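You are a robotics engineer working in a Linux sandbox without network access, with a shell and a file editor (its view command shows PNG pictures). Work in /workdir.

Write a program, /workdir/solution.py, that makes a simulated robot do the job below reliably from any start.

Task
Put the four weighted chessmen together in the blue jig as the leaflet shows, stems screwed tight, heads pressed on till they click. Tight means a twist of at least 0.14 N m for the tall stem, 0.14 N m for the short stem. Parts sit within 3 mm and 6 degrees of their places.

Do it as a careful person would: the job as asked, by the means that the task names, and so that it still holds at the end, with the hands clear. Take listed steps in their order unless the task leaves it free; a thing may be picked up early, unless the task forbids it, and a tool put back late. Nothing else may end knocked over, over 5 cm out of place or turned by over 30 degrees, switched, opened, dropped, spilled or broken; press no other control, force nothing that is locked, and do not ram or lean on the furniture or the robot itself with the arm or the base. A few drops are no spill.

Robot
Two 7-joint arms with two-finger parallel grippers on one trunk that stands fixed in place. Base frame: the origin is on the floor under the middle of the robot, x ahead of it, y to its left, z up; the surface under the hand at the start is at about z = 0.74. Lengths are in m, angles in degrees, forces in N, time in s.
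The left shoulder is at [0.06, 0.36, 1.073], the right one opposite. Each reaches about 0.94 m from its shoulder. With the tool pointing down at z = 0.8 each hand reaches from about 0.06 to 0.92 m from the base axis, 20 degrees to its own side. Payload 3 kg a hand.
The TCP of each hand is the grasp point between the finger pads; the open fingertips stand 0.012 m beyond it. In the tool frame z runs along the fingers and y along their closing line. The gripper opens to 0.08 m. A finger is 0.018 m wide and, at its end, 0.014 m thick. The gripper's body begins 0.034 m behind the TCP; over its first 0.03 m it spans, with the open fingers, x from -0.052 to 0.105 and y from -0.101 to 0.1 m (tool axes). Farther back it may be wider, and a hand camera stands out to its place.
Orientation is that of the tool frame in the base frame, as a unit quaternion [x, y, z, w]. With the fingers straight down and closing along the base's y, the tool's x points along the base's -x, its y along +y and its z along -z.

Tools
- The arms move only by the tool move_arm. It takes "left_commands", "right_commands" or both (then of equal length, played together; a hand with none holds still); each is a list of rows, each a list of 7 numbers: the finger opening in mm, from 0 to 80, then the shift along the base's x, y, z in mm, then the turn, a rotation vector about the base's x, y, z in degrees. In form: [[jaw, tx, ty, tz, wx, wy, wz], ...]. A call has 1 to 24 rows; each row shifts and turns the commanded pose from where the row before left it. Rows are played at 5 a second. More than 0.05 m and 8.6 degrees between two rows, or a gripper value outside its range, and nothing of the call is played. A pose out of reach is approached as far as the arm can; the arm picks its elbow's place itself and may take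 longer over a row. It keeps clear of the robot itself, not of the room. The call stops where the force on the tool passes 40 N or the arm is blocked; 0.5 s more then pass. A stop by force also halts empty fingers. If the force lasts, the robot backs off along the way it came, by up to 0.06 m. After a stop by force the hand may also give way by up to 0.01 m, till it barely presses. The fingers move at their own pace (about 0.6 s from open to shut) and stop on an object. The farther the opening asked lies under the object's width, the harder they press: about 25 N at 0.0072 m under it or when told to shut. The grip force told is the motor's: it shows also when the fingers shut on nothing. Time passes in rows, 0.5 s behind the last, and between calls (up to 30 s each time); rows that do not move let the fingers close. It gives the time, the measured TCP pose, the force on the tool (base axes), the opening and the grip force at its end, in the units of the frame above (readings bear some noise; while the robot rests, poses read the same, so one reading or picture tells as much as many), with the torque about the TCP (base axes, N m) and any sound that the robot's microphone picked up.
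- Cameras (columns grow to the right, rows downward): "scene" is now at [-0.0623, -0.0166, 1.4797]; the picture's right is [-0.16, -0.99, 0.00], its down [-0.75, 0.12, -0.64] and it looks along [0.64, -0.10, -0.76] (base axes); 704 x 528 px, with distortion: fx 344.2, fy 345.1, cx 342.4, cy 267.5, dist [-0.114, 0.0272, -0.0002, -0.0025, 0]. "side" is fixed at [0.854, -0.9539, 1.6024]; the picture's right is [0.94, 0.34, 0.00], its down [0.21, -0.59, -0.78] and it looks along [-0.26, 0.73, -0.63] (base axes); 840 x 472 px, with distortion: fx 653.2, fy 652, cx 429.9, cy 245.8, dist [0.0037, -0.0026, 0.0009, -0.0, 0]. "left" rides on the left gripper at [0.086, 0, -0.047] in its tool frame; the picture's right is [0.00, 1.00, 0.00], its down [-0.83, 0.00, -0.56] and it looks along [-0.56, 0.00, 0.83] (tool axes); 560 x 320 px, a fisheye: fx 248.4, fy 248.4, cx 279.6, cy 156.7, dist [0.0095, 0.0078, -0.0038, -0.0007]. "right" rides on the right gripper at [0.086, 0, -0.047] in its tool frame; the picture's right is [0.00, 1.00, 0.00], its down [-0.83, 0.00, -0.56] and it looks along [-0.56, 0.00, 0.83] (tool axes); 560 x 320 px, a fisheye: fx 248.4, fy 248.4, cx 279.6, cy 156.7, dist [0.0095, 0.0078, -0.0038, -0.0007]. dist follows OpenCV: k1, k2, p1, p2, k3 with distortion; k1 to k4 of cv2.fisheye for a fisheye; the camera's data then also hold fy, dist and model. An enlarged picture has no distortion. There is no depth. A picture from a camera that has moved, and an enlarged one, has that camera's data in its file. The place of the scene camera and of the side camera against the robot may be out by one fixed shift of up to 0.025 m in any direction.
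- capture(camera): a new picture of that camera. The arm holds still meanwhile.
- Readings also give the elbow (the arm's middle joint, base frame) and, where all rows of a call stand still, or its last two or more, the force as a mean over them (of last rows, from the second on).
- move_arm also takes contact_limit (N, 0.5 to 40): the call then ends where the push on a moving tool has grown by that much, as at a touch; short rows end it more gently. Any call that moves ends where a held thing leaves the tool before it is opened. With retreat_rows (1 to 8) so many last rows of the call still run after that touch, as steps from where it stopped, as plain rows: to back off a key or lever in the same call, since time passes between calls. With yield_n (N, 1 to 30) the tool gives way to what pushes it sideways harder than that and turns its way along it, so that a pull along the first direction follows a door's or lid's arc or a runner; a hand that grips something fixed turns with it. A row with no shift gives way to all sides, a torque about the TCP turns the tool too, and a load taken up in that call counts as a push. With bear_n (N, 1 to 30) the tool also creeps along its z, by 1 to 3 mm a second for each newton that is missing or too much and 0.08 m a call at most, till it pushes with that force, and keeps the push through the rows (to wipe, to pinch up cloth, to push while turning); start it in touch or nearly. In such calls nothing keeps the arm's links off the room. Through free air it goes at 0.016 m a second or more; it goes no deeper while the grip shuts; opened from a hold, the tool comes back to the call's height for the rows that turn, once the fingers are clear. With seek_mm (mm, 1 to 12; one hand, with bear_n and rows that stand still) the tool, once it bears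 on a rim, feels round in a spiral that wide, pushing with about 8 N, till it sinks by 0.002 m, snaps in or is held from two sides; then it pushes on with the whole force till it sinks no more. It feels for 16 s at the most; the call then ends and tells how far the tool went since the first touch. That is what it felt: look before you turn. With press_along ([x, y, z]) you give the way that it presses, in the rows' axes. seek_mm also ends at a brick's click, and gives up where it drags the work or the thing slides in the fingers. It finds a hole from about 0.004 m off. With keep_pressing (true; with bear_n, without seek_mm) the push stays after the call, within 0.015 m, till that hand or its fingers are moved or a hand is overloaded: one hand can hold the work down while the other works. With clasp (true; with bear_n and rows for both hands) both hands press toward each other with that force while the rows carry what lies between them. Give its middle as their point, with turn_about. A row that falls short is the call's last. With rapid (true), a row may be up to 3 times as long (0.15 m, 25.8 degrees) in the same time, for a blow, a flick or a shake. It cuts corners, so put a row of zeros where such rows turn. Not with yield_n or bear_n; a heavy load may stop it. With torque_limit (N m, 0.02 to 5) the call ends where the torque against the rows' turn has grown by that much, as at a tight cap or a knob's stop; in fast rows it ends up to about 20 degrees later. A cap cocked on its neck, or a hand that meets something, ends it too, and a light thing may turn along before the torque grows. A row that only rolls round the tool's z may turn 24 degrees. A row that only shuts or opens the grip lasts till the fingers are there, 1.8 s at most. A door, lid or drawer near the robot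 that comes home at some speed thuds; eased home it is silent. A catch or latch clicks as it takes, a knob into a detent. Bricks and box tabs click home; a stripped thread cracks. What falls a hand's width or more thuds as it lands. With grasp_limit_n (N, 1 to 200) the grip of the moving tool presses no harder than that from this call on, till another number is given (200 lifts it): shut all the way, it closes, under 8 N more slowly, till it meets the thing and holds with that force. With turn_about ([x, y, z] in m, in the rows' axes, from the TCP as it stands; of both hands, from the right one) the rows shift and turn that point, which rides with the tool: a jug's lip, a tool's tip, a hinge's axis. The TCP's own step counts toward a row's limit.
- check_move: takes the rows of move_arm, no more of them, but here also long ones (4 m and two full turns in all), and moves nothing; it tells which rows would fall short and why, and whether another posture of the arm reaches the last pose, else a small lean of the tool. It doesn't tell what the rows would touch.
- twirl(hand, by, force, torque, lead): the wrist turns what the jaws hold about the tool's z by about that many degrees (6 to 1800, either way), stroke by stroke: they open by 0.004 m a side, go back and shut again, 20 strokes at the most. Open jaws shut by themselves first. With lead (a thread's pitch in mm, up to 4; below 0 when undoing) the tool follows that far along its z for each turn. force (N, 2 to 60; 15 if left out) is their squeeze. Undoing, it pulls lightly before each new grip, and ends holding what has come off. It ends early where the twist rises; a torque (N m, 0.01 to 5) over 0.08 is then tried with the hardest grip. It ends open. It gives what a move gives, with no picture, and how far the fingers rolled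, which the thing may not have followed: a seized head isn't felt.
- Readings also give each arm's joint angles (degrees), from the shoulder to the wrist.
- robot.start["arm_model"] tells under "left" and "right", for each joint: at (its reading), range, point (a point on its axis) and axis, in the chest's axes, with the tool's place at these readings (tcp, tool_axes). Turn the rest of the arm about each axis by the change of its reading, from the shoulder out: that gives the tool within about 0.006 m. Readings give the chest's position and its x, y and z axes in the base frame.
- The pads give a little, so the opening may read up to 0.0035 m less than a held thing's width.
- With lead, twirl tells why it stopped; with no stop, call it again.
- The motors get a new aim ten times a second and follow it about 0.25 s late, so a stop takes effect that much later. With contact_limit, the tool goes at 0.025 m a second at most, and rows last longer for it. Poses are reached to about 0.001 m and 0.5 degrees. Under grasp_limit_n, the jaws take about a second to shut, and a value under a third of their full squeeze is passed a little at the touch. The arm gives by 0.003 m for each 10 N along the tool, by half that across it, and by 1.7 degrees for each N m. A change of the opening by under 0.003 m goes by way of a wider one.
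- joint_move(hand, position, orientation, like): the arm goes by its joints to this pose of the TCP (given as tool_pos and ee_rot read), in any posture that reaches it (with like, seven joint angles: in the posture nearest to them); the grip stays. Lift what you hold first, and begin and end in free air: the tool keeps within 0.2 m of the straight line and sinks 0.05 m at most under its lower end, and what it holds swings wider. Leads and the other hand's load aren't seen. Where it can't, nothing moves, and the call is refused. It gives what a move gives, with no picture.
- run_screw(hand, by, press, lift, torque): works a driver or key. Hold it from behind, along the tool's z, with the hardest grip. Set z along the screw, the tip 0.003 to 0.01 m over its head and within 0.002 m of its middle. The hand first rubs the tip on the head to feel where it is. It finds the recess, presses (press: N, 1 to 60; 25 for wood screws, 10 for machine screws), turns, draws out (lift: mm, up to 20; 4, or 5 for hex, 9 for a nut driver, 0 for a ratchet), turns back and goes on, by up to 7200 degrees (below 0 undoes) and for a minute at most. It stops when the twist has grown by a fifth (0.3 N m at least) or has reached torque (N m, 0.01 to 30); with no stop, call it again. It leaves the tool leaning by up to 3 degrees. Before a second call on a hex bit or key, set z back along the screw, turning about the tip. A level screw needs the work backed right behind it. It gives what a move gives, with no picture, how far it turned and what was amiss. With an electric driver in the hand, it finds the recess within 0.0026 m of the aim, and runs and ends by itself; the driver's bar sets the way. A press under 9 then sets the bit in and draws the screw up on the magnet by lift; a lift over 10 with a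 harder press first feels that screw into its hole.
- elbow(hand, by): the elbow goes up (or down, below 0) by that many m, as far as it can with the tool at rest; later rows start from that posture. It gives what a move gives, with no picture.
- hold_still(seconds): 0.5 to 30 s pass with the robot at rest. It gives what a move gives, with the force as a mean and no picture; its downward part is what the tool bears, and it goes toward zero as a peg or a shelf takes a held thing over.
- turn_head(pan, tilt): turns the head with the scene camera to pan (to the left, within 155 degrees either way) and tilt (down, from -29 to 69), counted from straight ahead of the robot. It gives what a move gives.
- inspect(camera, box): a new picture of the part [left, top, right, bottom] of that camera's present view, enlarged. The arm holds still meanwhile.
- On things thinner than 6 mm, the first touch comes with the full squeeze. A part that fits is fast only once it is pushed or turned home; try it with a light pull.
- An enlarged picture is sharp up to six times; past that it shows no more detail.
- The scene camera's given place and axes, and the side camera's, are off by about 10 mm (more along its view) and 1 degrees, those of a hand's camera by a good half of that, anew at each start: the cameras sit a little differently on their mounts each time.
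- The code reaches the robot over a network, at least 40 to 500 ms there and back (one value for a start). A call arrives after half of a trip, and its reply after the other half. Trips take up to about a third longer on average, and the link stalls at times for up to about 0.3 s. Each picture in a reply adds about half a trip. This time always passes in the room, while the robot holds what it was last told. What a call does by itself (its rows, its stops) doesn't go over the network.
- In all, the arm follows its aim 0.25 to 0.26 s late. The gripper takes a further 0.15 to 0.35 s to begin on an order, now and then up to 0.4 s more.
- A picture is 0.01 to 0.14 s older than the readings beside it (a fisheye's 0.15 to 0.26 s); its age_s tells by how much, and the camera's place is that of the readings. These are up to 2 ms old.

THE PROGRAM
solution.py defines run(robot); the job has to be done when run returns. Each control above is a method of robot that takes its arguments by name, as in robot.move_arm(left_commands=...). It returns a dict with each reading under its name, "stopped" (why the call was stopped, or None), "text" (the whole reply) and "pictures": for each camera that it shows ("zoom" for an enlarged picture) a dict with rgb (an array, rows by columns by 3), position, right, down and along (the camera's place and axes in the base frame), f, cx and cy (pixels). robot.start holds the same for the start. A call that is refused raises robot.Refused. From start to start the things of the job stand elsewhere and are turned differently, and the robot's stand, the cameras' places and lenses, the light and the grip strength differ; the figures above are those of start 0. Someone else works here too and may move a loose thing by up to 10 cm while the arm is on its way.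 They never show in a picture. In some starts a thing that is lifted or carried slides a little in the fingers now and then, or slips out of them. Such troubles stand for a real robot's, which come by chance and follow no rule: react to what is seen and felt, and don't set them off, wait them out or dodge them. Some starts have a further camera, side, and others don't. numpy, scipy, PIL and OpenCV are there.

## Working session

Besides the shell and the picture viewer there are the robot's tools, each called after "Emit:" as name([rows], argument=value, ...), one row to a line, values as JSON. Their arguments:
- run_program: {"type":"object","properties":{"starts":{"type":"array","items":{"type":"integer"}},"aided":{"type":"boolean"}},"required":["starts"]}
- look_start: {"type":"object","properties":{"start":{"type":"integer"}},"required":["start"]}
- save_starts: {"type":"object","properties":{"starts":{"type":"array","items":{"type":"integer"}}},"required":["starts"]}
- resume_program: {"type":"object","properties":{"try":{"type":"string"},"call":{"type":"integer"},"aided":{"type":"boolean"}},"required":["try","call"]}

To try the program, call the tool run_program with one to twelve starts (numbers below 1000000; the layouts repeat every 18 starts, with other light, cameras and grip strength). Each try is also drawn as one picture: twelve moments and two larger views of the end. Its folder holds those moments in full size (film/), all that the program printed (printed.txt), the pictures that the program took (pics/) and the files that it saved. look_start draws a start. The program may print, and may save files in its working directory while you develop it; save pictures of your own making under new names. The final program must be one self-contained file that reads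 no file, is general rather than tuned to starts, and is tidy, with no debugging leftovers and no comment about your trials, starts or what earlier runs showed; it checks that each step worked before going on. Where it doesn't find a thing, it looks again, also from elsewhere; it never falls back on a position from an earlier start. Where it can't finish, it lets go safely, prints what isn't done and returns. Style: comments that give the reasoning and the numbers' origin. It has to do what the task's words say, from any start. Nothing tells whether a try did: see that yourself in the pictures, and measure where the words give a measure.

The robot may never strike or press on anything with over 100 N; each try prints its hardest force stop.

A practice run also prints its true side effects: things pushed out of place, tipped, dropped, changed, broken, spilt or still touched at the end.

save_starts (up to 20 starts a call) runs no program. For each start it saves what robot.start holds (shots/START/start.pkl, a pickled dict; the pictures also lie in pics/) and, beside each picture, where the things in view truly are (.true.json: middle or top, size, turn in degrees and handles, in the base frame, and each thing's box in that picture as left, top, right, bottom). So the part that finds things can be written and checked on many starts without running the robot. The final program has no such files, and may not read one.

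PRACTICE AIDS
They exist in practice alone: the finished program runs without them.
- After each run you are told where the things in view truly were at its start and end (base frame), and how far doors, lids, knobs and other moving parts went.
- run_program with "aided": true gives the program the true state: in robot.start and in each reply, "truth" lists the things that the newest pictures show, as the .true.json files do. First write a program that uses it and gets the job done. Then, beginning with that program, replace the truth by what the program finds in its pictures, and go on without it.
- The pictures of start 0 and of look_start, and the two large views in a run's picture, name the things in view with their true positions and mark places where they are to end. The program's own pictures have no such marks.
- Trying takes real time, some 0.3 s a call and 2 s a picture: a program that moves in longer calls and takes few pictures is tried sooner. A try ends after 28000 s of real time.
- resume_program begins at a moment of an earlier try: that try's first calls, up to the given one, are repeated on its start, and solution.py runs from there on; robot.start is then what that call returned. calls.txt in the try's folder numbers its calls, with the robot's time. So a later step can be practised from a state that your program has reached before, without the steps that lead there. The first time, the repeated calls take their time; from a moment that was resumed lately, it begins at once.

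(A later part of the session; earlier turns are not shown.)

```bash
cd /workdir; cat dev/src/50_job.py
```

```text
# ---------------------------------------------------------------------------------------------------------
# Looking round and handling parts

TABLE_HEIGHT = 740.0  # as the task gives it; the calibration refines it


class Handler:
    """Finds the parts, takes them and puts them down."""

    def __init__(self, robot):
        self.robot, self.cameras, self.table = robot, Cameras(robot), None
        self.hands = [Hand(robot, side, self.cameras) for side in ('left', 'right')]
        self.close_views, self.surveys = [], 0
        self.in_doubt = True  # whether the loose parts need a new survey
        self.last_at_work = np.array([600.0, 0, TABLE_HEIGHT])

    def use(self, hand):
        """Only one hand is over the table at a time."""
        for other in self.hands:
            if other is not hand:
                other.park()

    def nearer_hand(self, spot):
        return min(self.hands, key=lambda hand: length(spot - hand.shoulder))

    def look_from_head(self):
        """The jig's rough place and a picture of the whole table."""
        self.use(None)
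        for pan, tilt in ((0, 42), (20, 48), (-20, 48)):
            self.robot.turn_head(pan=pan, tilt=tilt)
            self.robot.hold_still(seconds=0.5)
            overview = self.cameras.capture('scene')
            jig = self.table.jig if self.table else spot_jig(overview, TABLE_HEIGHT)
            if jig:
                return jig, overview
        raise Trouble('the blue jig is not in sight')

    def look_from(self, hand, poses):
        """Pictures from poses that are all well above the parts."""
        self.use(hand)
        views = []
        for pose in poses:
            if hand.posture(pose) is not None:
                hand.parked = False
                hand.follow(np.linspace(hand.pose, hand.unwound(pose), 6)[1:])
                views.append(hand.look())
        return views

    def sweep_poses(self, hand):
        """Five views that cover the hand's half of the table from 300 above it; each survey turns them anew."""
        side, yaw = np.sign(hand.shoulder[1]), (0, 30, -30)[self.surveys % 3]
        return [np.array([x, side * y, 1050, yaw, lean]) for x, y, lean in
                ((640, 130, -15), (660, 260, 10), (680, 380, -5), (420, 400, -10), (420, 130, -10))]

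    def calibration_poses(self, hand, jig):
        """Views of the jig with the wrist turned all ways, from about as near as the parts will be looked at."""
        target = jig.place([math.copysign(45, hand.shoulder[1]), 0, JIG.height])
        middle, heading = hand.middle_yaw(target), bearing(target - hand.shoulder)
        level = [hand.viewpoint(target, middle + spin, 0, 190 + 50 * (i % 2))
                 for i, spin in enumerate(np.linspace(-130, 130, 7) * hand.roll_sign)]
        return [hand.viewpoint(target, heading, -25, 260)] + level + [hand.viewpoint(target, heading, 15, 290)]

    def survey(self, known=()):
        """Finds all loose parts anew; the first time also the jig, the furniture and the cameras' true places."""
        jig, overview = self.look_from_head()
        views = [self.cameras.enlarge(overview, block((x, x + 340), (y, y + 300), (TABLE_HEIGHT, TABLE_HEIGHT + 40)))
                 for x in (300, 620) for y in (-600, -300, 0, 300)]
        of_jig = []
        for hand in self.hands:
            views += self.look_from(hand, self.sweep_poses(hand))
            if not self.table:
                of_jig += self.look_from(hand, self.calibration_poses(hand, jig))
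        self.surveys += 1
        if not self.table:
            jig = calibrate(jig, views + of_jig, self.cameras.mounts)
            note('jig', jig.at, jig.yaw, jig.score, self.cameras.mounts)  # DEV
            if jig.score < 0.5:
                raise Trouble('the cameras do not agree on the jig')
            for view in [overview] + views:
                view.correct(self.cameras.mounts[view.camera])
            self.table = Table(jig)
            self.table.map_furniture(views, overview)
        self.table.loose, views, self.close_views = list(known), views + self.close_views, []
        self.look_for_the_rest(views, self.table.take_stock(views))
        self.in_doubt = False

    def look_for_the_rest(self, views, fits):
        """Looks from three sides at each place where a missing part may be; at last it takes doubtful fits too."""
        table, examined = self.table, []
        for _ in range(12):
            dev_stock(self)  # DEV
            table.unknown = table.unexplained(14)
            spots = [spot for spot in table.suspects(fits, self.last_at_work)
                     if all(length(spot - other) > 20 for other in examined)]
            if not table.missing() or not spots:
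                break
            examined.append(spots[0])
            near = [view for spin in (0, 100, -100)
                    for view in self.look_closer(np.r_[spots[0], table.level + 15], spin)]
            fits += table.examine(spots[0], near + views)
            dev_examined(self, spots[0], len(near), fits)  # DEV
        table.learn_clutter()
        table.accept(fits, POOR_FIT)
        table.unknown = table.unexplained(14)
        dev_stock(self)  # DEV

    def look_closer(self, spot, spin):
        """A near view of a spot, from the side that is turned by `spin` from the nearer arm's own."""
        hand = self.nearer_hand(spot)
        for lean, distance in ((0, 200), (15, 240), (25, 320), (-15, 240)):
            pose = hand.viewpoint(spot, bearing(spot - hand.shoulder) + spin, lean, distance)
            if hand.posture(pose) is not None:
                self.use(hand)
                with contextlib.suppress(NoWay):
                    hand.travel(Room(self.table), pose)
                    return [self.cameras.enlarge(hand.look(), spot + block((-60, 60), (-60, 60), (-15, 30)))]
        return []

    def check_unmoved(self, view, busy_with=None):
        for part in self.table.loose:
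            if part is not busy_with and has_gone(part, view):
                raise Trouble(f'the {part} is no longer where it was')

    def look_at(self, thing, grip):
        hand = grip.hand
        self.use(hand)
        hand.jaw = grip.opening
        hand.travel(Room(self.table), drawn_back(grip.pose))
        return hand.look(thing)

    def locate(self, part, grip):
        """Fits the part in a close picture, right before it is taken."""
        whole, close = self.look_at(part, grip)
        self.close_views = [close]
        self.check_unmoved(whole, part)
        tip = 0.2 if part.tilt < 6 else 5
        spin = 10 if part.kind.period or not is_upright(part) else 0.1
        if part.tilt < 3:
            part = self.table.grounded(part.moved(axes=about_z(part.yaw)))
        found = fit(part, [close], [4, 4, 0.1 if part.tilt < 3 else 0.5, tip, tip, spin], (6, 3, 1.5, 1),
                    greys=self.table.among_greys(part.centre))
        dev_fit('locate', part, found, close)  # DEV
        if found.score < 0.4 or not tone_fits(found, [close]):
            raise Trouble(f'the {part} is not where it was seen')
        if found.kind.role == 'head' and found.tilt < 3:
            found = read_turn(found, close) or found
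        return self.table.grounded(found)

    def close_on(self, part, grip):
        hand = grip.hand
        hand.jaw = grip.opening
        hand.travel(Room(self.table), grip.pose)
        hand.descend(grip.pose)
        self.close_views = []
        hand.set_jaw(0)
        note('gripped', str(part), 'width', grip.width, 'opening', hand.opening)  # DEV
        # The pads give by up to 3.5, and a hexagon taken by its corners may settle on its flats.
        if not max(3, min(grip.width, part.kind.grip_width) - 5) < hand.opening < grip.width + 3:
            hand.set_jaw(grip.opening)
            raise Trouble(f'the fingers did not find the {part}')

    def grasp(self, part, grip):
        self.close_on(part, grip)
        self.table.loose.remove(part)
        hand = grip.hand
        hand.held = part.in_frame(hand.at, hand.axes)
        if not grip.hold:
            # Closing, the fingers have squared the part and pushed it into their middle.
            band = hand.held.place(UP * part.kind.band) * [1, 0, 1]
            axis = hand.held.axes[:, 2]
            axes = swing(axis, axis * [1, 0, 1]) @ hand.held.axes
            hand.held = part.moved(band - axes[:, 2] * part.kind.band, axes)
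        hand.grip, hand.shut_to, hand.heard_snap = grip, hand.opening, False

    def look_in_hand(self, hand):
        """Whether the part has moved in the fingers; if so, its pose there is corrected.

        Its weight makes it slide down. A shift toward the camera or a swing is harder to see and needs a far
        better fit to be believed. After a slide of 7 a foot or a weight would have left the pads."""
        expected = hand.part()
        view = hand.look(expected)[1]
        hand.check_grip()
        believed = expected
        score = fit(expected, [view], [0.5, 0.2, 0.5, 0.3, 0.3, 0.3], (1, 1), hand.axes, greys=True).score
        for slack, margin in (([0.05, 0.2, 3, 0.1, 0.1, 0.1], 0.08), ([3, 0.2, 3, 0.1, 5, 0.1], 0.15)):
            fits = [fit(expected.moved(expected.at - UP * slid), [view], slack, (4, 2, 1, 1), hand.axes, greys=True)
                    for slid in (0, 5)]
            for found in sorted(fits, key=lambda thing: -thing.score):
                if found.score > max(score + margin, 0.5) and length(found.centre - expected.centre) < 7.5:
                    believed, score = found, found.score
        dev_fit('in hand', expected, Thing(believed.kind, believed.tone, believed.at, believed.axes, score), view, hand)  # DEV
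        hand.held = believed.in_frame(hand.at, hand.axes)
        return believed is not expected

    def carry(self, hand, target, at_home):
        """Carries the held part to just above the target; returns the pose that puts it there."""
        room = Room(self.table)
        for first_look in (True, False):
            hand.grip.held = hand.held
            # The grip may have come out 2 lower than planned; that is within the hand's margins.
            pose = best_placing(room, hand.grip, target.moved(target.at + 2 * UP), at_home)[1]
            if pose is None:
                raise Trouble(f'there is no room to put the {target} down')
            pose[2] -= 2
            hand.travel(room, pose)
            hand.check_grip()
            if not (first_look and self.look_in_hand(hand)):
                return pose

    def set_down(self, hand, target):
        pose, opening = self.carry(hand, target, False), hand.grip.opening
        hand.settle(np.r_[pose[:2], hand.at[2], pose[3:]])
        hand.touch_down(hand.at[2] - pose[2] + min(2.5, -Room(self.table).lift_needed(hand, pose, opening, 0)))
        part = hand.part()
        hand.leave(opening)
        spin = swing(part.axes[:, 2], target.axes[:, 2])
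        if hand.grip.hold or length(turn_between(np.eye(3), spin)) > 16:
            # A part that tips that far as it settles may also slide.
            self.last_at_work = hand.at
            self.survey()
        else:
            part = part.moved(part.centre + spin @ (part.at - part.centre), spin @ part.axes)
            self.table.loose.append(part.moved(part.at - UP * (part.skin[:, 2].min() - self.table.level)))

    def fetch(self, home):
        """Takes a part for that home, after whatever moves on the table are needed; returns the hand."""
        planner = Planner(self.table, self.hands)
        for _ in range(8):
            alike = [part for part in self.table.loose if part.kind is home.kind and part.tone == home.tone]
            if not alike:
                raise Trouble(f'no {home} is to be seen')
            self.check_unmoved(self.cameras.capture('scene'))
            move = planner.next_move(min(alike, key=lambda part: length(part.at - home.at)), home)
            if not move:
                raise Trouble(f'no hand can bring the {home} to its place')
            part, grip, target = move
            note('move', str(part), part.at, grip.hand.side, grip.pose, grip.hold, 'tilt', part.tilt, 'cost', grip.cost, 'to', target.at, target.tilt)  # DEV
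            found = self.locate(part, grip)
            self.table.loose[self.table.loose.index(part)] = found
            exact = min(grips(Room(self.table, without=[found]), grip.hand, found, grip.pose[4], grip.hold),
                        key=lambda other: other.cost + 8 * abs(wrap(other.pose[3] - grip.pose[3])), default=None)
            if exact and length(found.centre - part.centre) < 5:
                self.grasp(found, exact)
                if target is home:
                    return grip.hand
                self.set_down(grip.hand, target)
        raise Trouble(f'the {home} could not be brought within reach')

    def put_away(self, hand):
        """Puts the held part down on a free spot or, failing that, lowers it where it is."""
        part, hand.grip.held = hand.part(), hand.held
        move = Planner(self.table, [hand]).to_table(
            Room(self.table), part, [hand], part.at, lambda room, hand, part, lean: [] if lean else [hand.grip])
        with contextlib.suppress(Trouble):
            if move:
                self.set_down(hand, move[2])
        if hand.holds():
            hand.touch_down(max(1.0, hand.part().skin[:, 2].min() - self.table.level))

    def free_hands(self):
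        """Leaves both hands empty, open and above everything."""
        for hand in self.hands:
            if not hand.parked:
                hand.rest()
                self.last_at_work = hand.at
                # A head that has clicked on would take the whole chessman along.
                if hand.holds() and not hand.heard_snap:
                    self.put_away(hand)
                hand.let_go(max(hand.jaw or hand.opening + 14, 38))
                hand.go_to_height(max(hand.at[2], 930), 20)


# ---------------------------------------------------------------------------------------------------------
# Putting the chessmen together

# By role: how high above its home a part's underside may first meet what is below it (the pocket's rim, the
# stud's top, the peg's top), and how high it rests before it is fastened (the thread's and the snap's start).
FIRST_MEETS = {'foot': 5, 'weight': 20, 'stem': 12, 'head': 8}
RESTS_AT = {'foot': 0, 'weight': 0, 'stem': 6, 'head': 5.8}
HEIGHT_TOLERANCE = 2.3  # what touch or one picture can tell, and less than the 3 that the task allows

# In N m. One reading of the wrist's torque is true to about 0.025, a mean of three to 0.015.
ASKED_TWIST = 0.14
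TWIRL_TWIST, PROVEN_TWIST, PROOF_TWIST = ASKED_TWIST + 0.03, ASKED_TWIST + 0.05, ASKED_TWIST + 0.09
PITCH = 2.0  # of the stud's thread, counted in a picture
COLLAR_WIDTH = 22.0


class Job(Handler):
    def __init__(self, robot):
        super().__init__(robot)
        self.brought_home = False  # whether the present step's part has been over its place
        self.twists, self.flaws = {}, []

    def insert(self, hand, home):
        """Lowers the held part into its place, feeling round for it where it lands on an edge."""
        role = home.kind.role

        def spare_height():
            return hand.part().at[2] - home.at[2] - RESTS_AT[role]

        for spiral in (3, 5):
            pose = self.carry(hand, home, True)
            if abs(pose[4]) > 4:
                raise Trouble(f'the {home} has swung in the fingers')
            self.brought_home = True
            hand.descend(pose + [0, 0, FIRST_MEETS[role] + 4, 0, 0], hand.held.at)
            dev_fault(self, 'above', hand, home)  # DEV
            hand.touch_down(spare_height() + 3)
            note('touched at', spare_height(), (hand.part().at - home.at)[:2])  # DEV
            if spare_height() > HEIGHT_TOLERANCE:
                hand.play([np.zeros(6)] * 2, bear_n=6, seek_mm=spiral)
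                hand.check_grip()
                note('sought to', spare_height(), (hand.part().at - home.at)[:2])  # DEV
            if spare_height() > HEIGHT_TOLERANCE and not hand.heard_snap:
                self.look_in_hand(hand)
            if spare_height() < HEIGHT_TOLERANCE or hand.heard_snap:
                return
        raise Trouble(f'the {home} does not go into its place')

    def screw_tight(self, hand, home):
        """Starts the thread under a light push, runs the stem down, and returns the twist that the wrist reads."""
        if hand.held:
            hand.play([np.r_[0, 0, 0, 0, 0, -12]] * int(np.clip((hand.clockwise_range() - 15) / 12, 1, 10)), bear_n=4)
        twist = 0.0
        # The 6 of thread take three turns.
        for _ in range(5):
            self.take_collar(hand, home)
            hand.read(self.robot.twirl(hand=hand.side, by=720, lead=PITCH, torque=TWIRL_TWIST))
            if 'twist' in hand.text:
                self.take_collar(hand, home)
                twist = max(twist, self.wring(hand))
                if twist > PROVEN_TWIST:
                    break
        # A weak grip slips before the proof has its margin.
        if twist < ASKED_TWIST + 0.01:
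            raise Trouble(f'the {home} does not come tight')
        return twist

    def take_collar(self, hand, home):
        """Shuts the fingers on the stem's collar, which is wider than the shaft and so slips later.

        The collar stays in the pads' middle: their upper edge would catch under it and lift the chessman."""
        collar = np.r_[home.at + UP * (home.kind.height - 5), hand.middle_yaw(home.at) + 40, 0]
        hand.let_go(COLLAR_WIDTH + 16)
        hand.go_to_height(collar[2], 10, contact_limit=8)
        hand.follow(np.linspace(hand.pose, collar, 3)[1:])
        hand.settle(collar)
        hand.set_jaw(0)
        if not COLLAR_WIDTH - 5 < hand.opening < COLLAR_WIDTH + 3:
            raise Trouble(f'the fingers did not find the collar of the {home}')

    def wring(self, hand):
        """Turns on by single degrees and returns the highest twist, as a mean of three readings.

        A degree adds about 0.12 N m, once the foot has turned through its play of up to 6. What the fingers
        can pass on before they slip varies round the collar by 0.1 N m either way, so they go on for a while."""
        unloaded, twists = np.mean([hand.twist() for _ in range(4)]), []
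        for _ in range(40):
            stopped = hand.play([np.r_[0, 0, 0, 0, 0, -1]] + [np.zeros(6)] * 3)
            twists.append(hand.torque[2] - unloaded)
            if stopped or twists[-1] > PROOF_TWIST:
                break
        twists += [hand.twist() - unloaded for _ in range(3)]
        note('twist', np.convolve(twists, np.ones(3) / 3, 'valid').max(), np.round(100 * np.array(twists)).astype(int))  # DEV
        return np.convolve(twists, np.ones(3) / 3, 'valid').max()

    def press_on(self, hand, home):
        """Presses the head on until it clicks, harder and feeling round if it doesn't at first."""
        for push in (dict(bear_n=15), dict(bear_n=25, seek_mm=3)):
            hand.play([np.zeros(6)] * 10, **push)
            note('pressed to', hand.part().at[2] - home.at[2], hand.heard_snap)  # DEV
            if hand.heard_snap:
                return
        self.look_in_hand(hand)
        if hand.part().at[2] - home.at[2] > RESTS_AT['head'] - HEIGHT_TOLERANCE:
            raise Trouble(f'the {home} does not click')

    def sightings(self, home):
        """The part as it is seen on its place, with the picture, from one side after the other."""
        hand = next((hand for hand in self.hands if not hand.parked and length(hand.at[:2] - home.at[:2]) < 20),
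                    self.nearer_hand(home.at))
        role, middle = home.kind.role, hand.middle_yaw(home.at)
        yaw = np.clip(hand.pose[3], middle - 120, middle + 120)
        for spin in (0, 90, 180):
            _, view = self.look_at(home, Grip(hand, home, middle + wrap(yaw + spin - middle, 270), 0))
            slack = [0.5, 0.5, 2, 0.3, 0.3, 5 if role == 'foot' else 0.1]
            found = max((fit(home.moved(home.at + UP * height), [view], slack, greys=True)
                         for height in range(0, FIRST_MEETS[role] + 1, 5)), key=lambda thing: thing.score)
            dev_fit('at home', home, found, view)  # DEV
            # What lies below a missing part shares a third of its outline at most.
            if found.score > 0.45 and tone_fits(found, [view]):
                yield hand, found, view

    def take_up_again(self, home):
        """After a trouble, the hand to go on with if the part was left resting on its place, else None."""
        hand, found, _ = next(self.sightings(home) if self.brought_home else iter(()), (None, None, None))
        self.brought_home = False
        if found and found.at[2] - home.at[2] < RESTS_AT[home.kind.role] + HEIGHT_TOLERANCE:
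            for grip in grips(Room(self.table), hand, found, 0)[:1]:
                self.table.loose = [part for part in self.table.loose if not part.overlaps(found)]
                self.brought_home, hand.grip = True, grip
                if home.kind.role == 'head':
                    self.table.loose.append(found)
                    self.grasp(found, grip)
                return hand
        self.survey([found] if found else [])
        return None

    def install(self, name, stage):
        """Puts a part in its place, fastens it, and checks in a picture that it is down."""
        home = self.table.home(name, stage)
        hand = self.take_up_again(home) if self.in_doubt else None
        if hand is None:
            hand = self.fetch(home)
            self.insert(hand, home)
            dev_fault(self, 'inserted', hand, home)  # DEV
        if home.kind.role == 'stem':
            self.twists[name] = self.screw_tight(hand, home)
        elif home.kind.role == 'head':
            self.press_on(hand, home)
        hand.leave(hand.grip.opening)
        if not any(abs(found.at[2] - home.at[2]) < HEIGHT_TOLERANCE for _, found, _ in self.sightings(home)):
            raise Trouble(f'the {home} is not seen down on its place')
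        self.table.seated[name].append(home)
        self.brought_home = False

    def straighten(self, name):
        """Turns a head, which stays free to turn on its peg, till its marks face as in the leaflet."""
        home = self.table.home(name, 3)
        for _ in range(4):
            turned = ((hand, read_turn(found, view)) for hand, found, view in self.sightings(home))
            hand, head = next((seen for seen in turned if seen[1]), (None, None))
            if head is None:
                raise Trouble(f'the turn of the {home} cannot be seen')
            error = wrap(home.yaw - head.yaw, home.kind.period or 360)
            note('turn error', error, DEV['marks'])  # DEV
            if abs(error) < 3:
                return
            grip = Grip(hand, head, hand.middle_yaw(home.at) - error / 2, 0)
            self.close_on(head, grip)
            hand.follow(np.linspace(hand.pose, hand.pose + [0, 0, 0, error, 0], 3)[1:])
            hand.leave(grip.opening)
        raise Trouble(f'the {home} does not stay turned as in the leaflet')

    def persist(self, step, *arguments):
        """Tries a step up to eight times. A picture with nothing to fit shows as an error in the arithmetic."""
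        for tries_left in range(7, -1, -1):
            try:
                if tries_left < 7:
                    self.free_hands()
                return step(*arguments)
            except (Trouble, self.robot.Refused, ValueError, cv2.error) as trouble:
                note('TROUBLE', arguments, trouble if isinstance(trouble, Trouble) else traceback.format_exc())  # DEV
                self.in_doubt = True
                if not tries_left:
                    raise Trouble(trouble) from trouble
                print(f'Trying again: {trouble}.')

    def last_look(self):
        """With both hands clear, checks from the head that all four still stand."""
        overview = self.look_from_head()[1]
        for name, (*_, head) in self.table.seated.items():
            view = self.cameras.enlarge(overview, head.centre + block(*[(-45, 45)] * 3))
            found = fit(head, [view], [2, 2, 2, 1, 1, 0.1], greys=True)
            dev_fit('final', head, found, view)  # DEV
            if found.score < 0.3:
                self.flaws.append(f'the {name} is no longer seen standing in its pocket')

    def work(self):
        """The leaflet's steps in their order: feet, weights, stems, heads."""
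        self.persist(self.survey)
        for stage, name in itertools.product(range(4), CHESSMEN):
            self.persist(self.install, name, stage)
            if stage == 3:
                try:
                    self.persist(self.straighten, name)
                except Trouble as trouble:
                    self.flaws.append(str(trouble))
                    self.free_hands()
        self.persist(self.last_look)

    def stand_clear(self):
        with contextlib.suppress(Trouble, self.robot.Refused):
            self.free_hands()
            self.use(None)

    def report(self):
        if not self.table:
            return 'Not done: nothing is put together.'
        undone = [f'the {tone} {kind.name} is not in its place' for kind, tone in self.table.unseated()] + self.flaws
        if undone:
            return f'Not done: {"; ".join(undone)}.'
        twists = ', '.join(f'{name} {twist:.2f}' for name, twist in self.twists.items())
        return f'All four chessmen stand finished in the jig. The stems took a twist of (N m): {twists}.'


def run(robot):
    dev_start(robot)  # DEV
    job = Job(robot)
    try:
        job.work()
    except (Trouble, robot.Refused) as trouble:
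        print(f'Giving up: {trouble}.')
    except Exception:  # DEV
        dev_crash()  # DEV
    finally:
        job.stand_clear()
        print(job.report())
    dev_end()  # DEV
```

```bash
cd /workdir; cat dev/src/05_head.py dev/src/10_base.py dev/src/12_dev.py dev/src/30_arm.py dev/src/35_room.py
```

```text
"""Puts four weighted chessmen together in the blue jig: feet, weights, stems, heads, as the leaflet orders it.

1. The head's camera finds the jig. Both hands photograph it with the wrist turned all ways, which gives the jig's
   exact place and corrects each camera's mount.
2. The parts are found by laying the outlines of their known shapes on the edges in the pictures. Each part is
   looked at again right before it is taken, in the fingers, and on its place.
3. A part that can't go home in one move (too far, hemmed in, fallen over) is first stood on a free spot.
4. Parts are lowered till they touch. Stems are twirled down and their twist is proved by the wrist's torque.
   Heads are pressed till they click and then turned to face as in the leaflet.
5. Any step that goes wrong raises Trouble: the hands are emptied, the table is surveyed anew, the step is repeated.
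"""
import contextlib
import functools
import itertools
import math

import cv2
import numpy as np
from scipy.ndimage import gaussian_filter1d
from scipy.spatial import ConvexHull, cKDTree
from scipy.spatial.transform import Rotation

# Lengths are in mm and angles in degrees throughout; only the robot's own calls use metres.
UP = np.array([0.0, 0.0, 1.0])


def turn(vector):
    """The matrix of a rotation vector."""
    return cv2.Rodrigues(np.radians(np.asarray(vector, float)))[0]


def turn_between(a, b):
    """The rotation vector, in base axes, that takes orientation a to b."""
    return Rotation.from_matrix(b @ a.T).as_rotvec(degrees=True)


def swing(a, b):
    """The matrix of the shortest turn from direction a to direction b."""
    hinge = np.cross(a, b)
    return turn(unit(hinge) * math.degrees(math.atan2(length(hinge), a @ b)))


def about_z(angle):
    return turn([0, 0, angle])


def tool_axes(yaw, lean=0.0):
    """Fingers down, closing line level. A positive lean lowers the camera's side of the hand."""
    return about_z(yaw) @ turn([0, -lean, 0]) @ np.diag([-1.0, 1.0, -1.0])


def yaw_of(tool):
    return math.degrees(math.atan2(-tool[0, 1], tool[1, 1]))


def lean_of(up):
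    """The tool's lean, from the upward direction in its frame."""
    return math.degrees(math.atan2(-up[0], -up[2]))


def bearing(vector):
    return math.degrees(math.atan2(vector[1], vector[0]))


def wrap(angle, period=360.0):
    return (angle + period / 2) % period - period / 2


def length(vector):
    return float(np.linalg.norm(vector))


def unit(vectors):
    return vectors / (np.linalg.norm(vectors, axis=-1, keepdims=True) + 1e-9)


# DEV-BEGIN
import pickle, traceback, time
np.set_printoptions(suppress=True, precision=1, linewidth=250)
FAULTS = {}
DEV = dict(log=None, t=0.0, n=0, truth=[], fits=[], pics=[], tables=[], faults=FAULTS)
def note(*a):
    if DEV['log']: print('%6.1f' % DEV['t'], *[round(float(v), 2) if isinstance(v, (float, np.floating)) else v for v in a], file=DEV['log'], flush=True)
def dev_start(robot):
    DEV['log'] = open('log.txt', 'w'); DEV['cpu'] = time.process_time()
def dev_crash():
    note('CRASH', traceback.format_exc()); print('CRASH', traceback.format_exc()[-300:]); return ['crash']
def dev_end():
    note('END cpu', time.process_time() - DEV['cpu'], 'pictures', DEV['n']); dev_dump()
def dev_dump():
    pickle.dump(dict(fits=DEV['fits'], pics=DEV['pics'], tables=DEV['tables'], exams=DEV.get('exams', []), mounts=DEV.get('mounts'), jig=DEV.get('jig')), open('data.pkl', 'wb'))
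def dev_reply(arm, r):
    DEV['t'] = r.get('time_s', DEV['t'])
    if r.get('truth'): DEV['truth'] = r['truth']
    extra = [l[:150] for l in r.get('text', '').split('\n') if l and not l.startswith(('left_', 'right_', 'time_s', 'chest', 'head pan', 'right joints', 'left joints', 'stops so'))]
    note('  .', arm.side[0], arm.pose, 'F', arm.force, 'Tz', round(float(arm.torque[2]), 2), 'o', round(arm.opening, 1), 'q', arm.joints[[2, 3, 6]].round(), extra or '')
def dev_picture(r, name, camera):
    DEV['n'] += 1
    DEV['truth'] = r.get('truth', [])
    DEV['pics'].append(dict({k: v for k, v in r['pictures'][name].items() if k != 'rgb'}, camera=camera, t=DEV['t'], truth=DEV['truth']))
    if DEV['n'] % 40 == 0: dev_dump()
def dev_fit(tag, guess, found, view, hand=None):
    T = [t for t in DEV['truth'] if t['name'].replace('steel ', '') == guess.kind.name]
    t = min(T, key=lambda t: length(np.array(t['centre']) * 1000 - guess.centre), default=None)
    mid = lambda th: th.place(UP * th.kind.height / 2)
    true = '' if t is None else ('true-found', np.array(t['centre']) * 1000 - mid(found), 'yaw', round(float(wrap(t['yaw'] - found.yaw, found.kind.period or 360))), 'tilt', t['tilt'])
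    d = mid(found) - mid(guess)
    note(tag, str(guess), 'pic', DEV['n'], 'score', found.score, 'moved', d if hand is None else d @ hand.axes, turn_between(guess.axes, found.axes) @ (np.eye(3) if hand is None else hand.axes), *true)
    DEV['fits'].append(dict(tag=tag, kind=guess.kind.name, tone=guess.tone, guess=(guess.at, guess.axes), found=(found.at, found.axes, found.score), n=DEV['n'], eye=view.eye, axes=view.axes, truth=t, tool=None if hand is None else (hand.at, hand.axes)))
def dev_stock(job):
    W = job.table; DEV['mounts'], DEV['jig'] = job.cameras.mounts, (W.jig.at, W.jig.axes)
    note('stock', len(W.loose), 'weakest', [f'{t} {t.at.round()} {t.tilt:.0f} {t.score:.2f}' for t in W.loose if t.score < 0.62 or t.tilt > 5], 'rack', W.rack and round(W.rack.score, 2), 'missing', [(k.name, t) for k, t in W.missing()])
    DEV['tables'].append(dict(n=DEV['n'], jig=DEV['jig'], rack=W.rack and (W.rack.at, W.rack.axes), built=W.built_over, furn=W.furniture.astype(np.float32), loose=[(t.kind.name, t.tone, t.at, t.axes) for t in W.loose], seated={k: len(v) for k, v in W.seated.items()}))
def dev_examined(job, spot, count, fits):
    near = best_first(f for f in fits if length(f.centre[:2] - spot) < 60)[:1]
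    T = [t for t in DEV['truth'] if near and t['name'].replace('steel ', '') == near[0].kind.name]
    t = min(T, key=lambda t: length(np.array(t['centre']) * 1000 - near[0].centre), default=None)
    note('examined', spot, 'pic', DEV['n'], count, *[f'{f} {f.centre} tilt {f.tilt:.0f} score {f.score:.2f}' for f in near], *(['true-found', np.array(t['centre']) * 1000 - near[0].place(UP * near[0].kind.height / 2), 'tilt', t['tilt']] if t else []))
    DEV.setdefault('exams', []).append(dict(spot=spot, n=DEV['n'], count=count, table=len(DEV['tables']) - 1))
def dev_fault(job, where, hand, home):
    todo = DEV['faults'].pop((where, str(home)), None)
    if todo is None: return
    note('FAULT', where, str(home), todo); print('FAULT', where, home, todo)
    if todo != 'raise':
        if any(todo): hand.follow([hand.pose + [*todo, 0, 0]], 10)
        hand.let_go(hand.grip.opening)
    raise Trouble('injected')
# DEV-END


# ---------------------------------------------------------------------------------------------------------
# Moving. The fingers' closing line always stays level, so a pose is five numbers: x, y, z, yaw and lean.

class Trouble(Exception):
    """A step did not go as planned; the job looks again and tries anew."""


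class NoWay(Trouble):
    """The arm cannot get to a pose; nothing has moved."""


class Arm:
    """One arm's kinematics, readings and plain moves."""

    def __init__(self, robot, side):
        self.robot, self.side, self.jaw, self.heard_snap = robot, side, 80.0, False
        start = robot.start
        model = start['arm_model'][side]
        chest, origin = np.array(start['chest axes']).T, np.array(start['chest position']) * 1000
        self.zero, self.limits = np.array(model['at']), np.array(model['range'])
        self.pivots = np.array(model['point']) * 1000 @ chest.T + origin
        self.hinges = np.array(model['axis']) @ chest.T
        self.tip = chest @ model['tcp'] * 1000 + origin, chest @ np.array(model['tool_axes']).T
        self.shoulder = self.pivots[0]
        # The arms are mirror images: the last joint counts the yaw one way on the left, the other on the right.
        self.roll_sign = -np.sign(self.hinges[6] @ self.tip[1][:, 2])
        self.read(start)

    def forward(self, joints):
        """TCP, tool axes and the Jacobian (per radian) at these joint angles."""
        spin, shift, hinges, pivots = np.eye(3), np.zeros(3), [], []
        for hinge, pivot, angle in zip(self.hinges, self.pivots, joints - self.zero):
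            hinges.append(spin @ hinge)
            pivots.append(spin @ pivot + shift)
            spin = spin @ turn(hinge * angle)
            shift = pivots[-1] - spin @ pivot
        tcp = spin @ self.tip[0] + shift
        return tcp, spin @ self.tip[1], np.hstack([np.cross(hinges, tcp - np.array(pivots)), hinges]).T

    def wrist(self, pose):
        """The wrist's middle: 207 behind the TCP and 88 beside the tool's axis, toward the shoulder."""
        along = tool_axes(*pose[3:])[:, 2]
        behind = pose[:3] - 207 * along
        inward = unit((self.shoulder - behind) * [1, 1, 0])
        return behind + 88 * unit(inward - along * (inward @ along))

    def middle_yaw(self, tcp):
        """The tool's yaw at that place with the last joint in the middle of its range."""
        return bearing(tcp - self.shoulder) + self.roll_sign * self.limits[6].mean()

    def unwound(self, pose):
        """The same pose with the one count of its yaw that lies within the last joint's range."""
        middle = self.middle_yaw(pose[:3])
        return np.r_[pose[:3], middle + wrap(pose[3] - middle), pose[4]]

    def posture(self, pose, bend=46.0, spare_roll=25.0):
        """Joint angles for a pose with the elbow straight up (third joint at zero), or None.

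        The arm is at full stretch with the elbow at 27 degrees; `bend` keeps it short of that. The last
        joint keeps some of its range in hand, since rows let the arm drift out of this posture."""
        if length(self.wrist(pose) - self.shoulder) > 735:
            return None
        heading, axes = bearing(pose[:3] - self.shoulder), tool_axes(*pose[3:])
        joints = np.array([heading * self.hinges[0, 2], 25, 0, 100, 0, 70, wrap(pose[3] - heading) * self.roll_sign])
        free, scale = [0, 1, 3, 4, 5, 6], np.array([300, 300, 300, 1, 1, 1])
        for _ in range(25):
            at, axes_at, jacobian = self.forward(joints)
            error = np.r_[pose[:3] - at, np.radians(turn_between(axes_at, axes))] / scale
            if length(error) < 2e-3:
                break
            j = jacobian[:, free] / scale[:, None]
            step = np.degrees(np.linalg.solve(j.T @ j + 1e-4 * np.eye(6), j.T @ error))
            joints[free] += step * min(1.0, 25 / abs(step).max())
        else:
            return None
        middle = self.limits[6].mean()
        joints[6] = middle + wrap(joints[6] - middle)
        spare = np.minimum(joints - self.limits[:, 0], self.limits[:, 1] - joints)
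        return joints if spare[:6].min() > 8 and spare[6] > spare_roll and joints[3] > bend else None

    def clockwise_range(self):
        """How far the last joint can still turn the tool clockwise, seen from above."""
        return abs(self.limits[6, int(self.roll_sign < 0)] - self.joints[6])

    def read(self, reply):
        def reading(name):
            return np.array(reply[f'{self.side}_{name}'])
        self.stopped, self.text = reply.get('stopped'), reply.get('text', '')
        self.heard_snap |= 'snap' in self.text.partition('heard:')[2].partition('\n')[0]
        self.at, self.axes = reading('tool_pos') * 1000, Rotation.from_quat(reading('ee_rot')).as_matrix()
        self.joints, self.opening = reading('joint angles'), float(reading('opening')) * 1000
        self.force, self.torque = reading('wrist_force'), reading('wrist_torque')
        expected = bearing(self.at - self.shoulder) + self.roll_sign * self.joints[6]
        self.pose = np.r_[self.at, expected + wrap(yaw_of(self.axes) - expected), lean_of(self.axes[2])]
        dev_reply(self, reply)  # DEV

    def play(self, rows, **options):
        """Plays rows of (shift, turn); returns why they were stopped, or None."""
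        for i in range(0, len(rows), 24):
            batch = [[float(v) for v in (self.jaw, *row)] for row in rows[i:i + 24]]
            self.read(self.robot.move_arm(**{f'{self.side}_commands': batch}, **options))
            if self.stopped:
                break
        return self.stopped

    def follow(self, poses, step=40.0, **options):
        """Moves through free air by straight legs; to be stopped there or to fall short is trouble."""
        rows, at, axes = [], self.at, self.axes
        for pose in poses:
            to, to_axes = pose[:3], tool_axes(*pose[3:])
            shift, spin = to - at, turn_between(axes, to_axes)
            count = max(1, math.ceil(length(shift) / step), math.ceil(length(spin) / 8.5))
            rows += [np.r_[shift, spin] / count] * count
            at, axes = to, to_axes
        if self.play(rows, **options):
            raise Trouble(f'the {self.side} hand was stopped: {self.stopped}')
        if length(self.at - at) > 12 or length(turn_between(self.axes, axes)) > 4:
            raise Trouble(f'the {self.side} hand fell short of its pose')

    def go_to_height(self, z, step=40.0, **options):
        self.follow([np.r_[self.at[:2], z, self.pose[3:]]], step, **options)

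    def settle(self, pose, point=np.zeros(3)):
        """Brings a point of the tool to within 0.4 mm of where it is at that pose.

        The joints stick and slip by about 0.6 mm, so each round takes up only 70 % of the error."""
        axes = tool_axes(*pose[3:])
        for _ in range(8):
            spin, shift = turn_between(self.axes, axes), pose[:3] + (axes - self.axes) @ point - self.at
            if length(spin) < 0.6 and length(shift[:2]) < 0.4 and abs(shift[2]) < 1.0:
                return
            spin *= 0.7 * (length(spin) > 0.3)
            if self.play([np.r_[0.7 * (shift - (turn(spin) - np.eye(3)) @ self.axes @ point), spin]]):
                raise Trouble(f'the {self.side} hand was stopped: {self.stopped}')

    def rest(self, seconds=0.5):
        self.read(self.robot.hold_still(seconds=seconds))

    def twist(self):
        """A new reading of the torque about the upright axis."""
        self.rest()
        return self.torque[2]

    def set_jaw(self, opening):
        self.jaw = min(80.0, opening)
        self.play([np.zeros(6)])


@functools.lru_cache
def hand_boxes(opening):
    """The hand as boxes (low corner, high corner) in the tool frame, measured in pictures of it.

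    The fingertips reach 1.5 farther here than they do, and the bulky parts 4, which keeps them off things."""
    half = opening / 2
    finger = np.array([[(-9, half, -8), (9, half + 15, 13)], [(-11, half, -17), (11, half + 21, -8)],
                       [(-11, half, -35), (11, half + 27, -17)]])
    body, plug = [(-31, -102, -110), (31, 102, -31)], [(-52, -17, -82), (0, 17, -40)]
    camera, flange = [(0, -20, -82), (112, 20, -43)], [(-95, -48, -160), (95, 48, -104)]
    return np.vstack([finger, np.sort(finger * [1, -1, 1], axis=1), [body, plug, camera, flange]])


WRIST_BOX = np.array([[(-75, -75, -75), (75, 75, 75)]])


def drawn_back(pose):
    """75 back along the tool, the camera sees what the fingers would grip at that pose, clear of the fingers."""
    return np.r_[pose[:3] - 75 * tool_axes(*pose[3:])[:, 2], pose[3:]]


class Room:
    """The tops of everything on the table, for finding how low the hand may go."""

    def __init__(self, table, without=()):
        points = table.obstacles(without)
        points = points[np.argsort(-points[:, 2])]
        self.tops = points[np.unique(np.rint(points[:, :2] / 3), axis=0, return_index=True)[1]]
        self.tree, self.level = cKDTree(self.tops[:, :2]), table.level

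    def lift_for(self, origin, axes, boxes, margin):
        """How far these boxes, widened by the margin, have to rise to be above everything (below 0: may sink)."""
        middle, half = boxes.mean(1), np.ptp(boxes, axis=1) / 2
        lift = self.level - origin[2] - (middle @ axes[2] - half @ abs(axes[2])).min()
        half = half + [margin, margin, 0]
        span = (abs(middle @ axes[:2].T) + half @ abs(axes[:2].T)).max(0)
        near = self.tops[self.tree.query_ball_point(origin[:2], length(span))]
        # As the boxes rise, each point passes through them on a straight line; it's clear once it has left.
        sink = np.where(abs(axes[2]) < 1e-6, 1e-6, axes[2])
        passing, stay = ((near - origin) @ axes - middle[:, None]) / sink, (half / abs(sink))[:, None]
        enter, leave = (passing - stay).max(-1), (passing + stay).min(-1)
        return leave[enter < leave].max(initial=lift)

    def lift_needed(self, arm, pose, opening, margin, held=None):
        axes = tool_axes(*pose[3:])
        lift = max(self.lift_for(pose[:3], axes, hand_boxes(round(opening)), margin),
                   self.lift_for(arm.wrist(pose), np.eye(3), WRIST_BOX, margin))
        if held:
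            part = held.from_frame(pose[:3], axes)
            lift = max(lift, self.lift_for(part.at, part.axes, part.kind.box, margin))
        return lift

    def pose_cost(self, arm, pose, opening):
        """What it costs, counted in mm of travel, to work at this pose; infinite where it can't be done.

        Near neighbours cost most; then come a stretched arm, a lean and a last joint near its end."""
        joints = arm.posture(pose, bend=36) if self.lift_needed(arm, pose, opening, 3.5) <= 0 else None
        # Near the shoulder the arm folds further as it draws back for a look.
        if joints is None or joints[3] > 140 and arm.posture(drawn_back(pose), spare_roll=10) is None:
            return math.inf
        cost = (40 * max(0, 48 - joints[3]) + 2 * max(0, 80 - joints[3]) + 6 * abs(pose[4])
                + max(0, abs(joints[6] - arm.limits[6].mean()) - 90))
        for margin, crowding in ((6, 400), (9, 150), (14, 50)):
            if self.lift_needed(arm, pose, opening, margin) > 0:
                return cost + crowding
        return cost


class Hand(Arm):
    """An arm with its camera, moving among the things on the table."""

    def __init__(self, robot, side, cameras):
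        super().__init__(robot, side)
        self.cameras, self.parked = cameras, False
        self.held = None  # the part in the fingers, in the tool's frame
        self.grip, self.shut_to = None, 0.0  # how it was taken, and the opening then

    def part(self):
        return self.held.from_frame(self.at, self.axes)

    def park(self):
        """Up and out to the side, where the head's camera sees past it; this also resets the arm's posture."""
        if not self.parked:
            pose = np.array([380, math.copysign(480, self.shoulder[1]), 1130, 0, 0])
            # The swing may sink by 50, and the highest thing on the table stands 290 above it.
            inward = self.at[:2] - self.shoulder[:2]
            inward *= min(1.0, 620 / length(inward))
            self.go_to_height(max(self.at[2], 900))
            self.follow([np.r_[self.shoulder[:2] + inward, max(self.at[2], 1000), self.pose[3], 0]])
            self.read(self.robot.joint_move(
                hand=self.side, position=(pose[:3] / 1000).tolist(), like=self.posture(pose).tolist(),
                orientation=Rotation.from_matrix(tool_axes(0)).as_quat().tolist()))
            self.parked = True

    def routes(self, goal):
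        """The ways to a pose: straight, bowed to either side, or turning the tool where the arm is at ease."""
        start, goal = self.pose, self.unwound(goal)
        across = np.r_[about_z(90)[:2, :2] @ unit((goal - start)[:2]), 0, 0, 0]
        yield [start, goal]
        for bow in (60, -60, 130, -130) if self.held else ():
            yield [start, (2 * start + goal) / 3 + bow * across, (start + 2 * goal) / 3 + bow * across, goal]
        at_ease = self.shoulder[:2] + 560 * unit(((start + goal)[:3] / 2 - self.shoulder)[:2])
        middle = np.r_[at_ease, min(start[2], goal[2]), (start[3] + goal[3]) / 2, 0]
        yield [start, np.r_[middle[:3], start[3:]], middle, np.r_[middle[:3], goal[3:]], goal]

    def path_over(self, room, corners):
        """One pose for each row along these corners, each high enough to pass; None if the arm can't follow."""
        stride, margin, gap = (20, 18, 10) if self.held else (36, 28, 22)
        path = np.vstack([np.linspace(a, b, 1 + math.ceil(max(length((b - a)[:3]) / stride, length((b - a)[3:]) / 8)))
                          for a, b in zip(corners, corners[1:])])
        path = path[np.r_[True, abs(np.diff(path, axis=0)).max(1) > 1e-6]]
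        opening = self.opening if self.held else max(self.opening, self.jaw)
        lowest = np.array([pose[2] + room.lift_needed(self, pose, opening, margin, self.held) + gap for pose in path])
        # The arm cuts corners, so it climbs a row early and comes down a row late, by 25 a row.
        rows_apart = abs(np.subtract.outer(*[np.arange(len(path))] * 2))
        lowest = (lowest - 25 * np.maximum(rows_apart - 1, 0)).max(1)
        # A part is carried low, so that it does not fall far if it slips.
        path[:, 2] = lowest if self.held else np.maximum(lowest, path[:, 2])
        path[-1, 2] = max(path[-1, 2], corners[-1][2])
        followed = all(self.posture(pose, bend=33, spare_roll=10) is not None for pose in path[:1:-2])
        return path if followed else None

    def travel(self, room, goal):
        """Goes to the pose, or to as near above it as the things around allow."""
        paths = (path for path in (self.path_over(room, corners) for corners in self.routes(goal)) if path is not None)
        if self.held:
            path = min(paths, key=lambda p: (p[:, 2] - room.level + 30).sum(), default=None)
        else:
            path = next(paths, None)
        if path is None and not (self.held or self.parked):
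            self.park()
            return self.travel(room, goal)
        if path is None:
            raise NoWay(f'the {self.side} hand has no way to {goal.round()}')
        self.parked = False
        if path[0, 2] > self.at[2] + 2:
            self.go_to_height(path[0, 2], 15 if self.held else 30)
        if len(path) > 1 or path[0, 2] < self.at[2] - 2:
            self.follow(path[min(1, len(path) - 1):], 45)

    def descend(self, pose, point=np.zeros(3)):
        """Lines up over the pose and sinks to it, ready to stop at a touch."""
        self.settle(np.r_[pose[:2], self.at[2], pose[3:]], point)
        if self.at[2] > pose[2] + 3:
            self.go_to_height(pose[2] + 1.5, 5, contact_limit=6)
        self.settle(pose, point)

    def touch_down(self, depth):
        """Sinks slowly by that much or till the held part bears on something."""
        count = math.ceil(depth / 2)
        self.play([np.r_[0, 0, -depth / count, 0, 0, 0]] * count, contact_limit=4)
        self.check_grip()

    def holds(self):
        return self.held is not None and self.opening > self.shut_to - 5

    def check_grip(self):
        if not self.holds():
            raise Trouble(f'the {self.held} has slipped out of the fingers')

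    def let_go(self, opening):
        self.set_jaw(opening)
        self.held = None
        if self.opening < self.jaw - 2:
            self.rest()

    def leave(self, opening):
        """Lets go and rises clear by 28 to 40; after a push the arm's aim lies up to 12 lower than the hand."""
        self.let_go(opening)
        if self.play([np.r_[0, 0, 10, 0, 0, 0]] * 4):
            raise Trouble(f'the {self.side} hand was stopped: {self.stopped}')

    def viewpoint(self, target, yaw, lean, distance):
        """The pose from which the camera looks straight at the target from that far."""
        return np.r_[target - tool_axes(yaw, lean) @ (CAMERA_PLACE + distance * CAMERA_ALONG), yaw, lean]

    def look(self, thing=None):
        """The camera's whole picture and, for a thing, an enlarged one. Pictures lag, so the arm rests first."""
        self.rest()
        whole = self.cameras.capture(self.side)
        if thing is None:
            return whole
        reach = (max(thing.kind.radius, thing.kind.height / 2) + 14) / 1.3
        around = thing.place(UP * thing.kind.height / 2) + block(*[(-reach, reach)] * 3)
        return whole, self.cameras.enlarge(whole, around)
```

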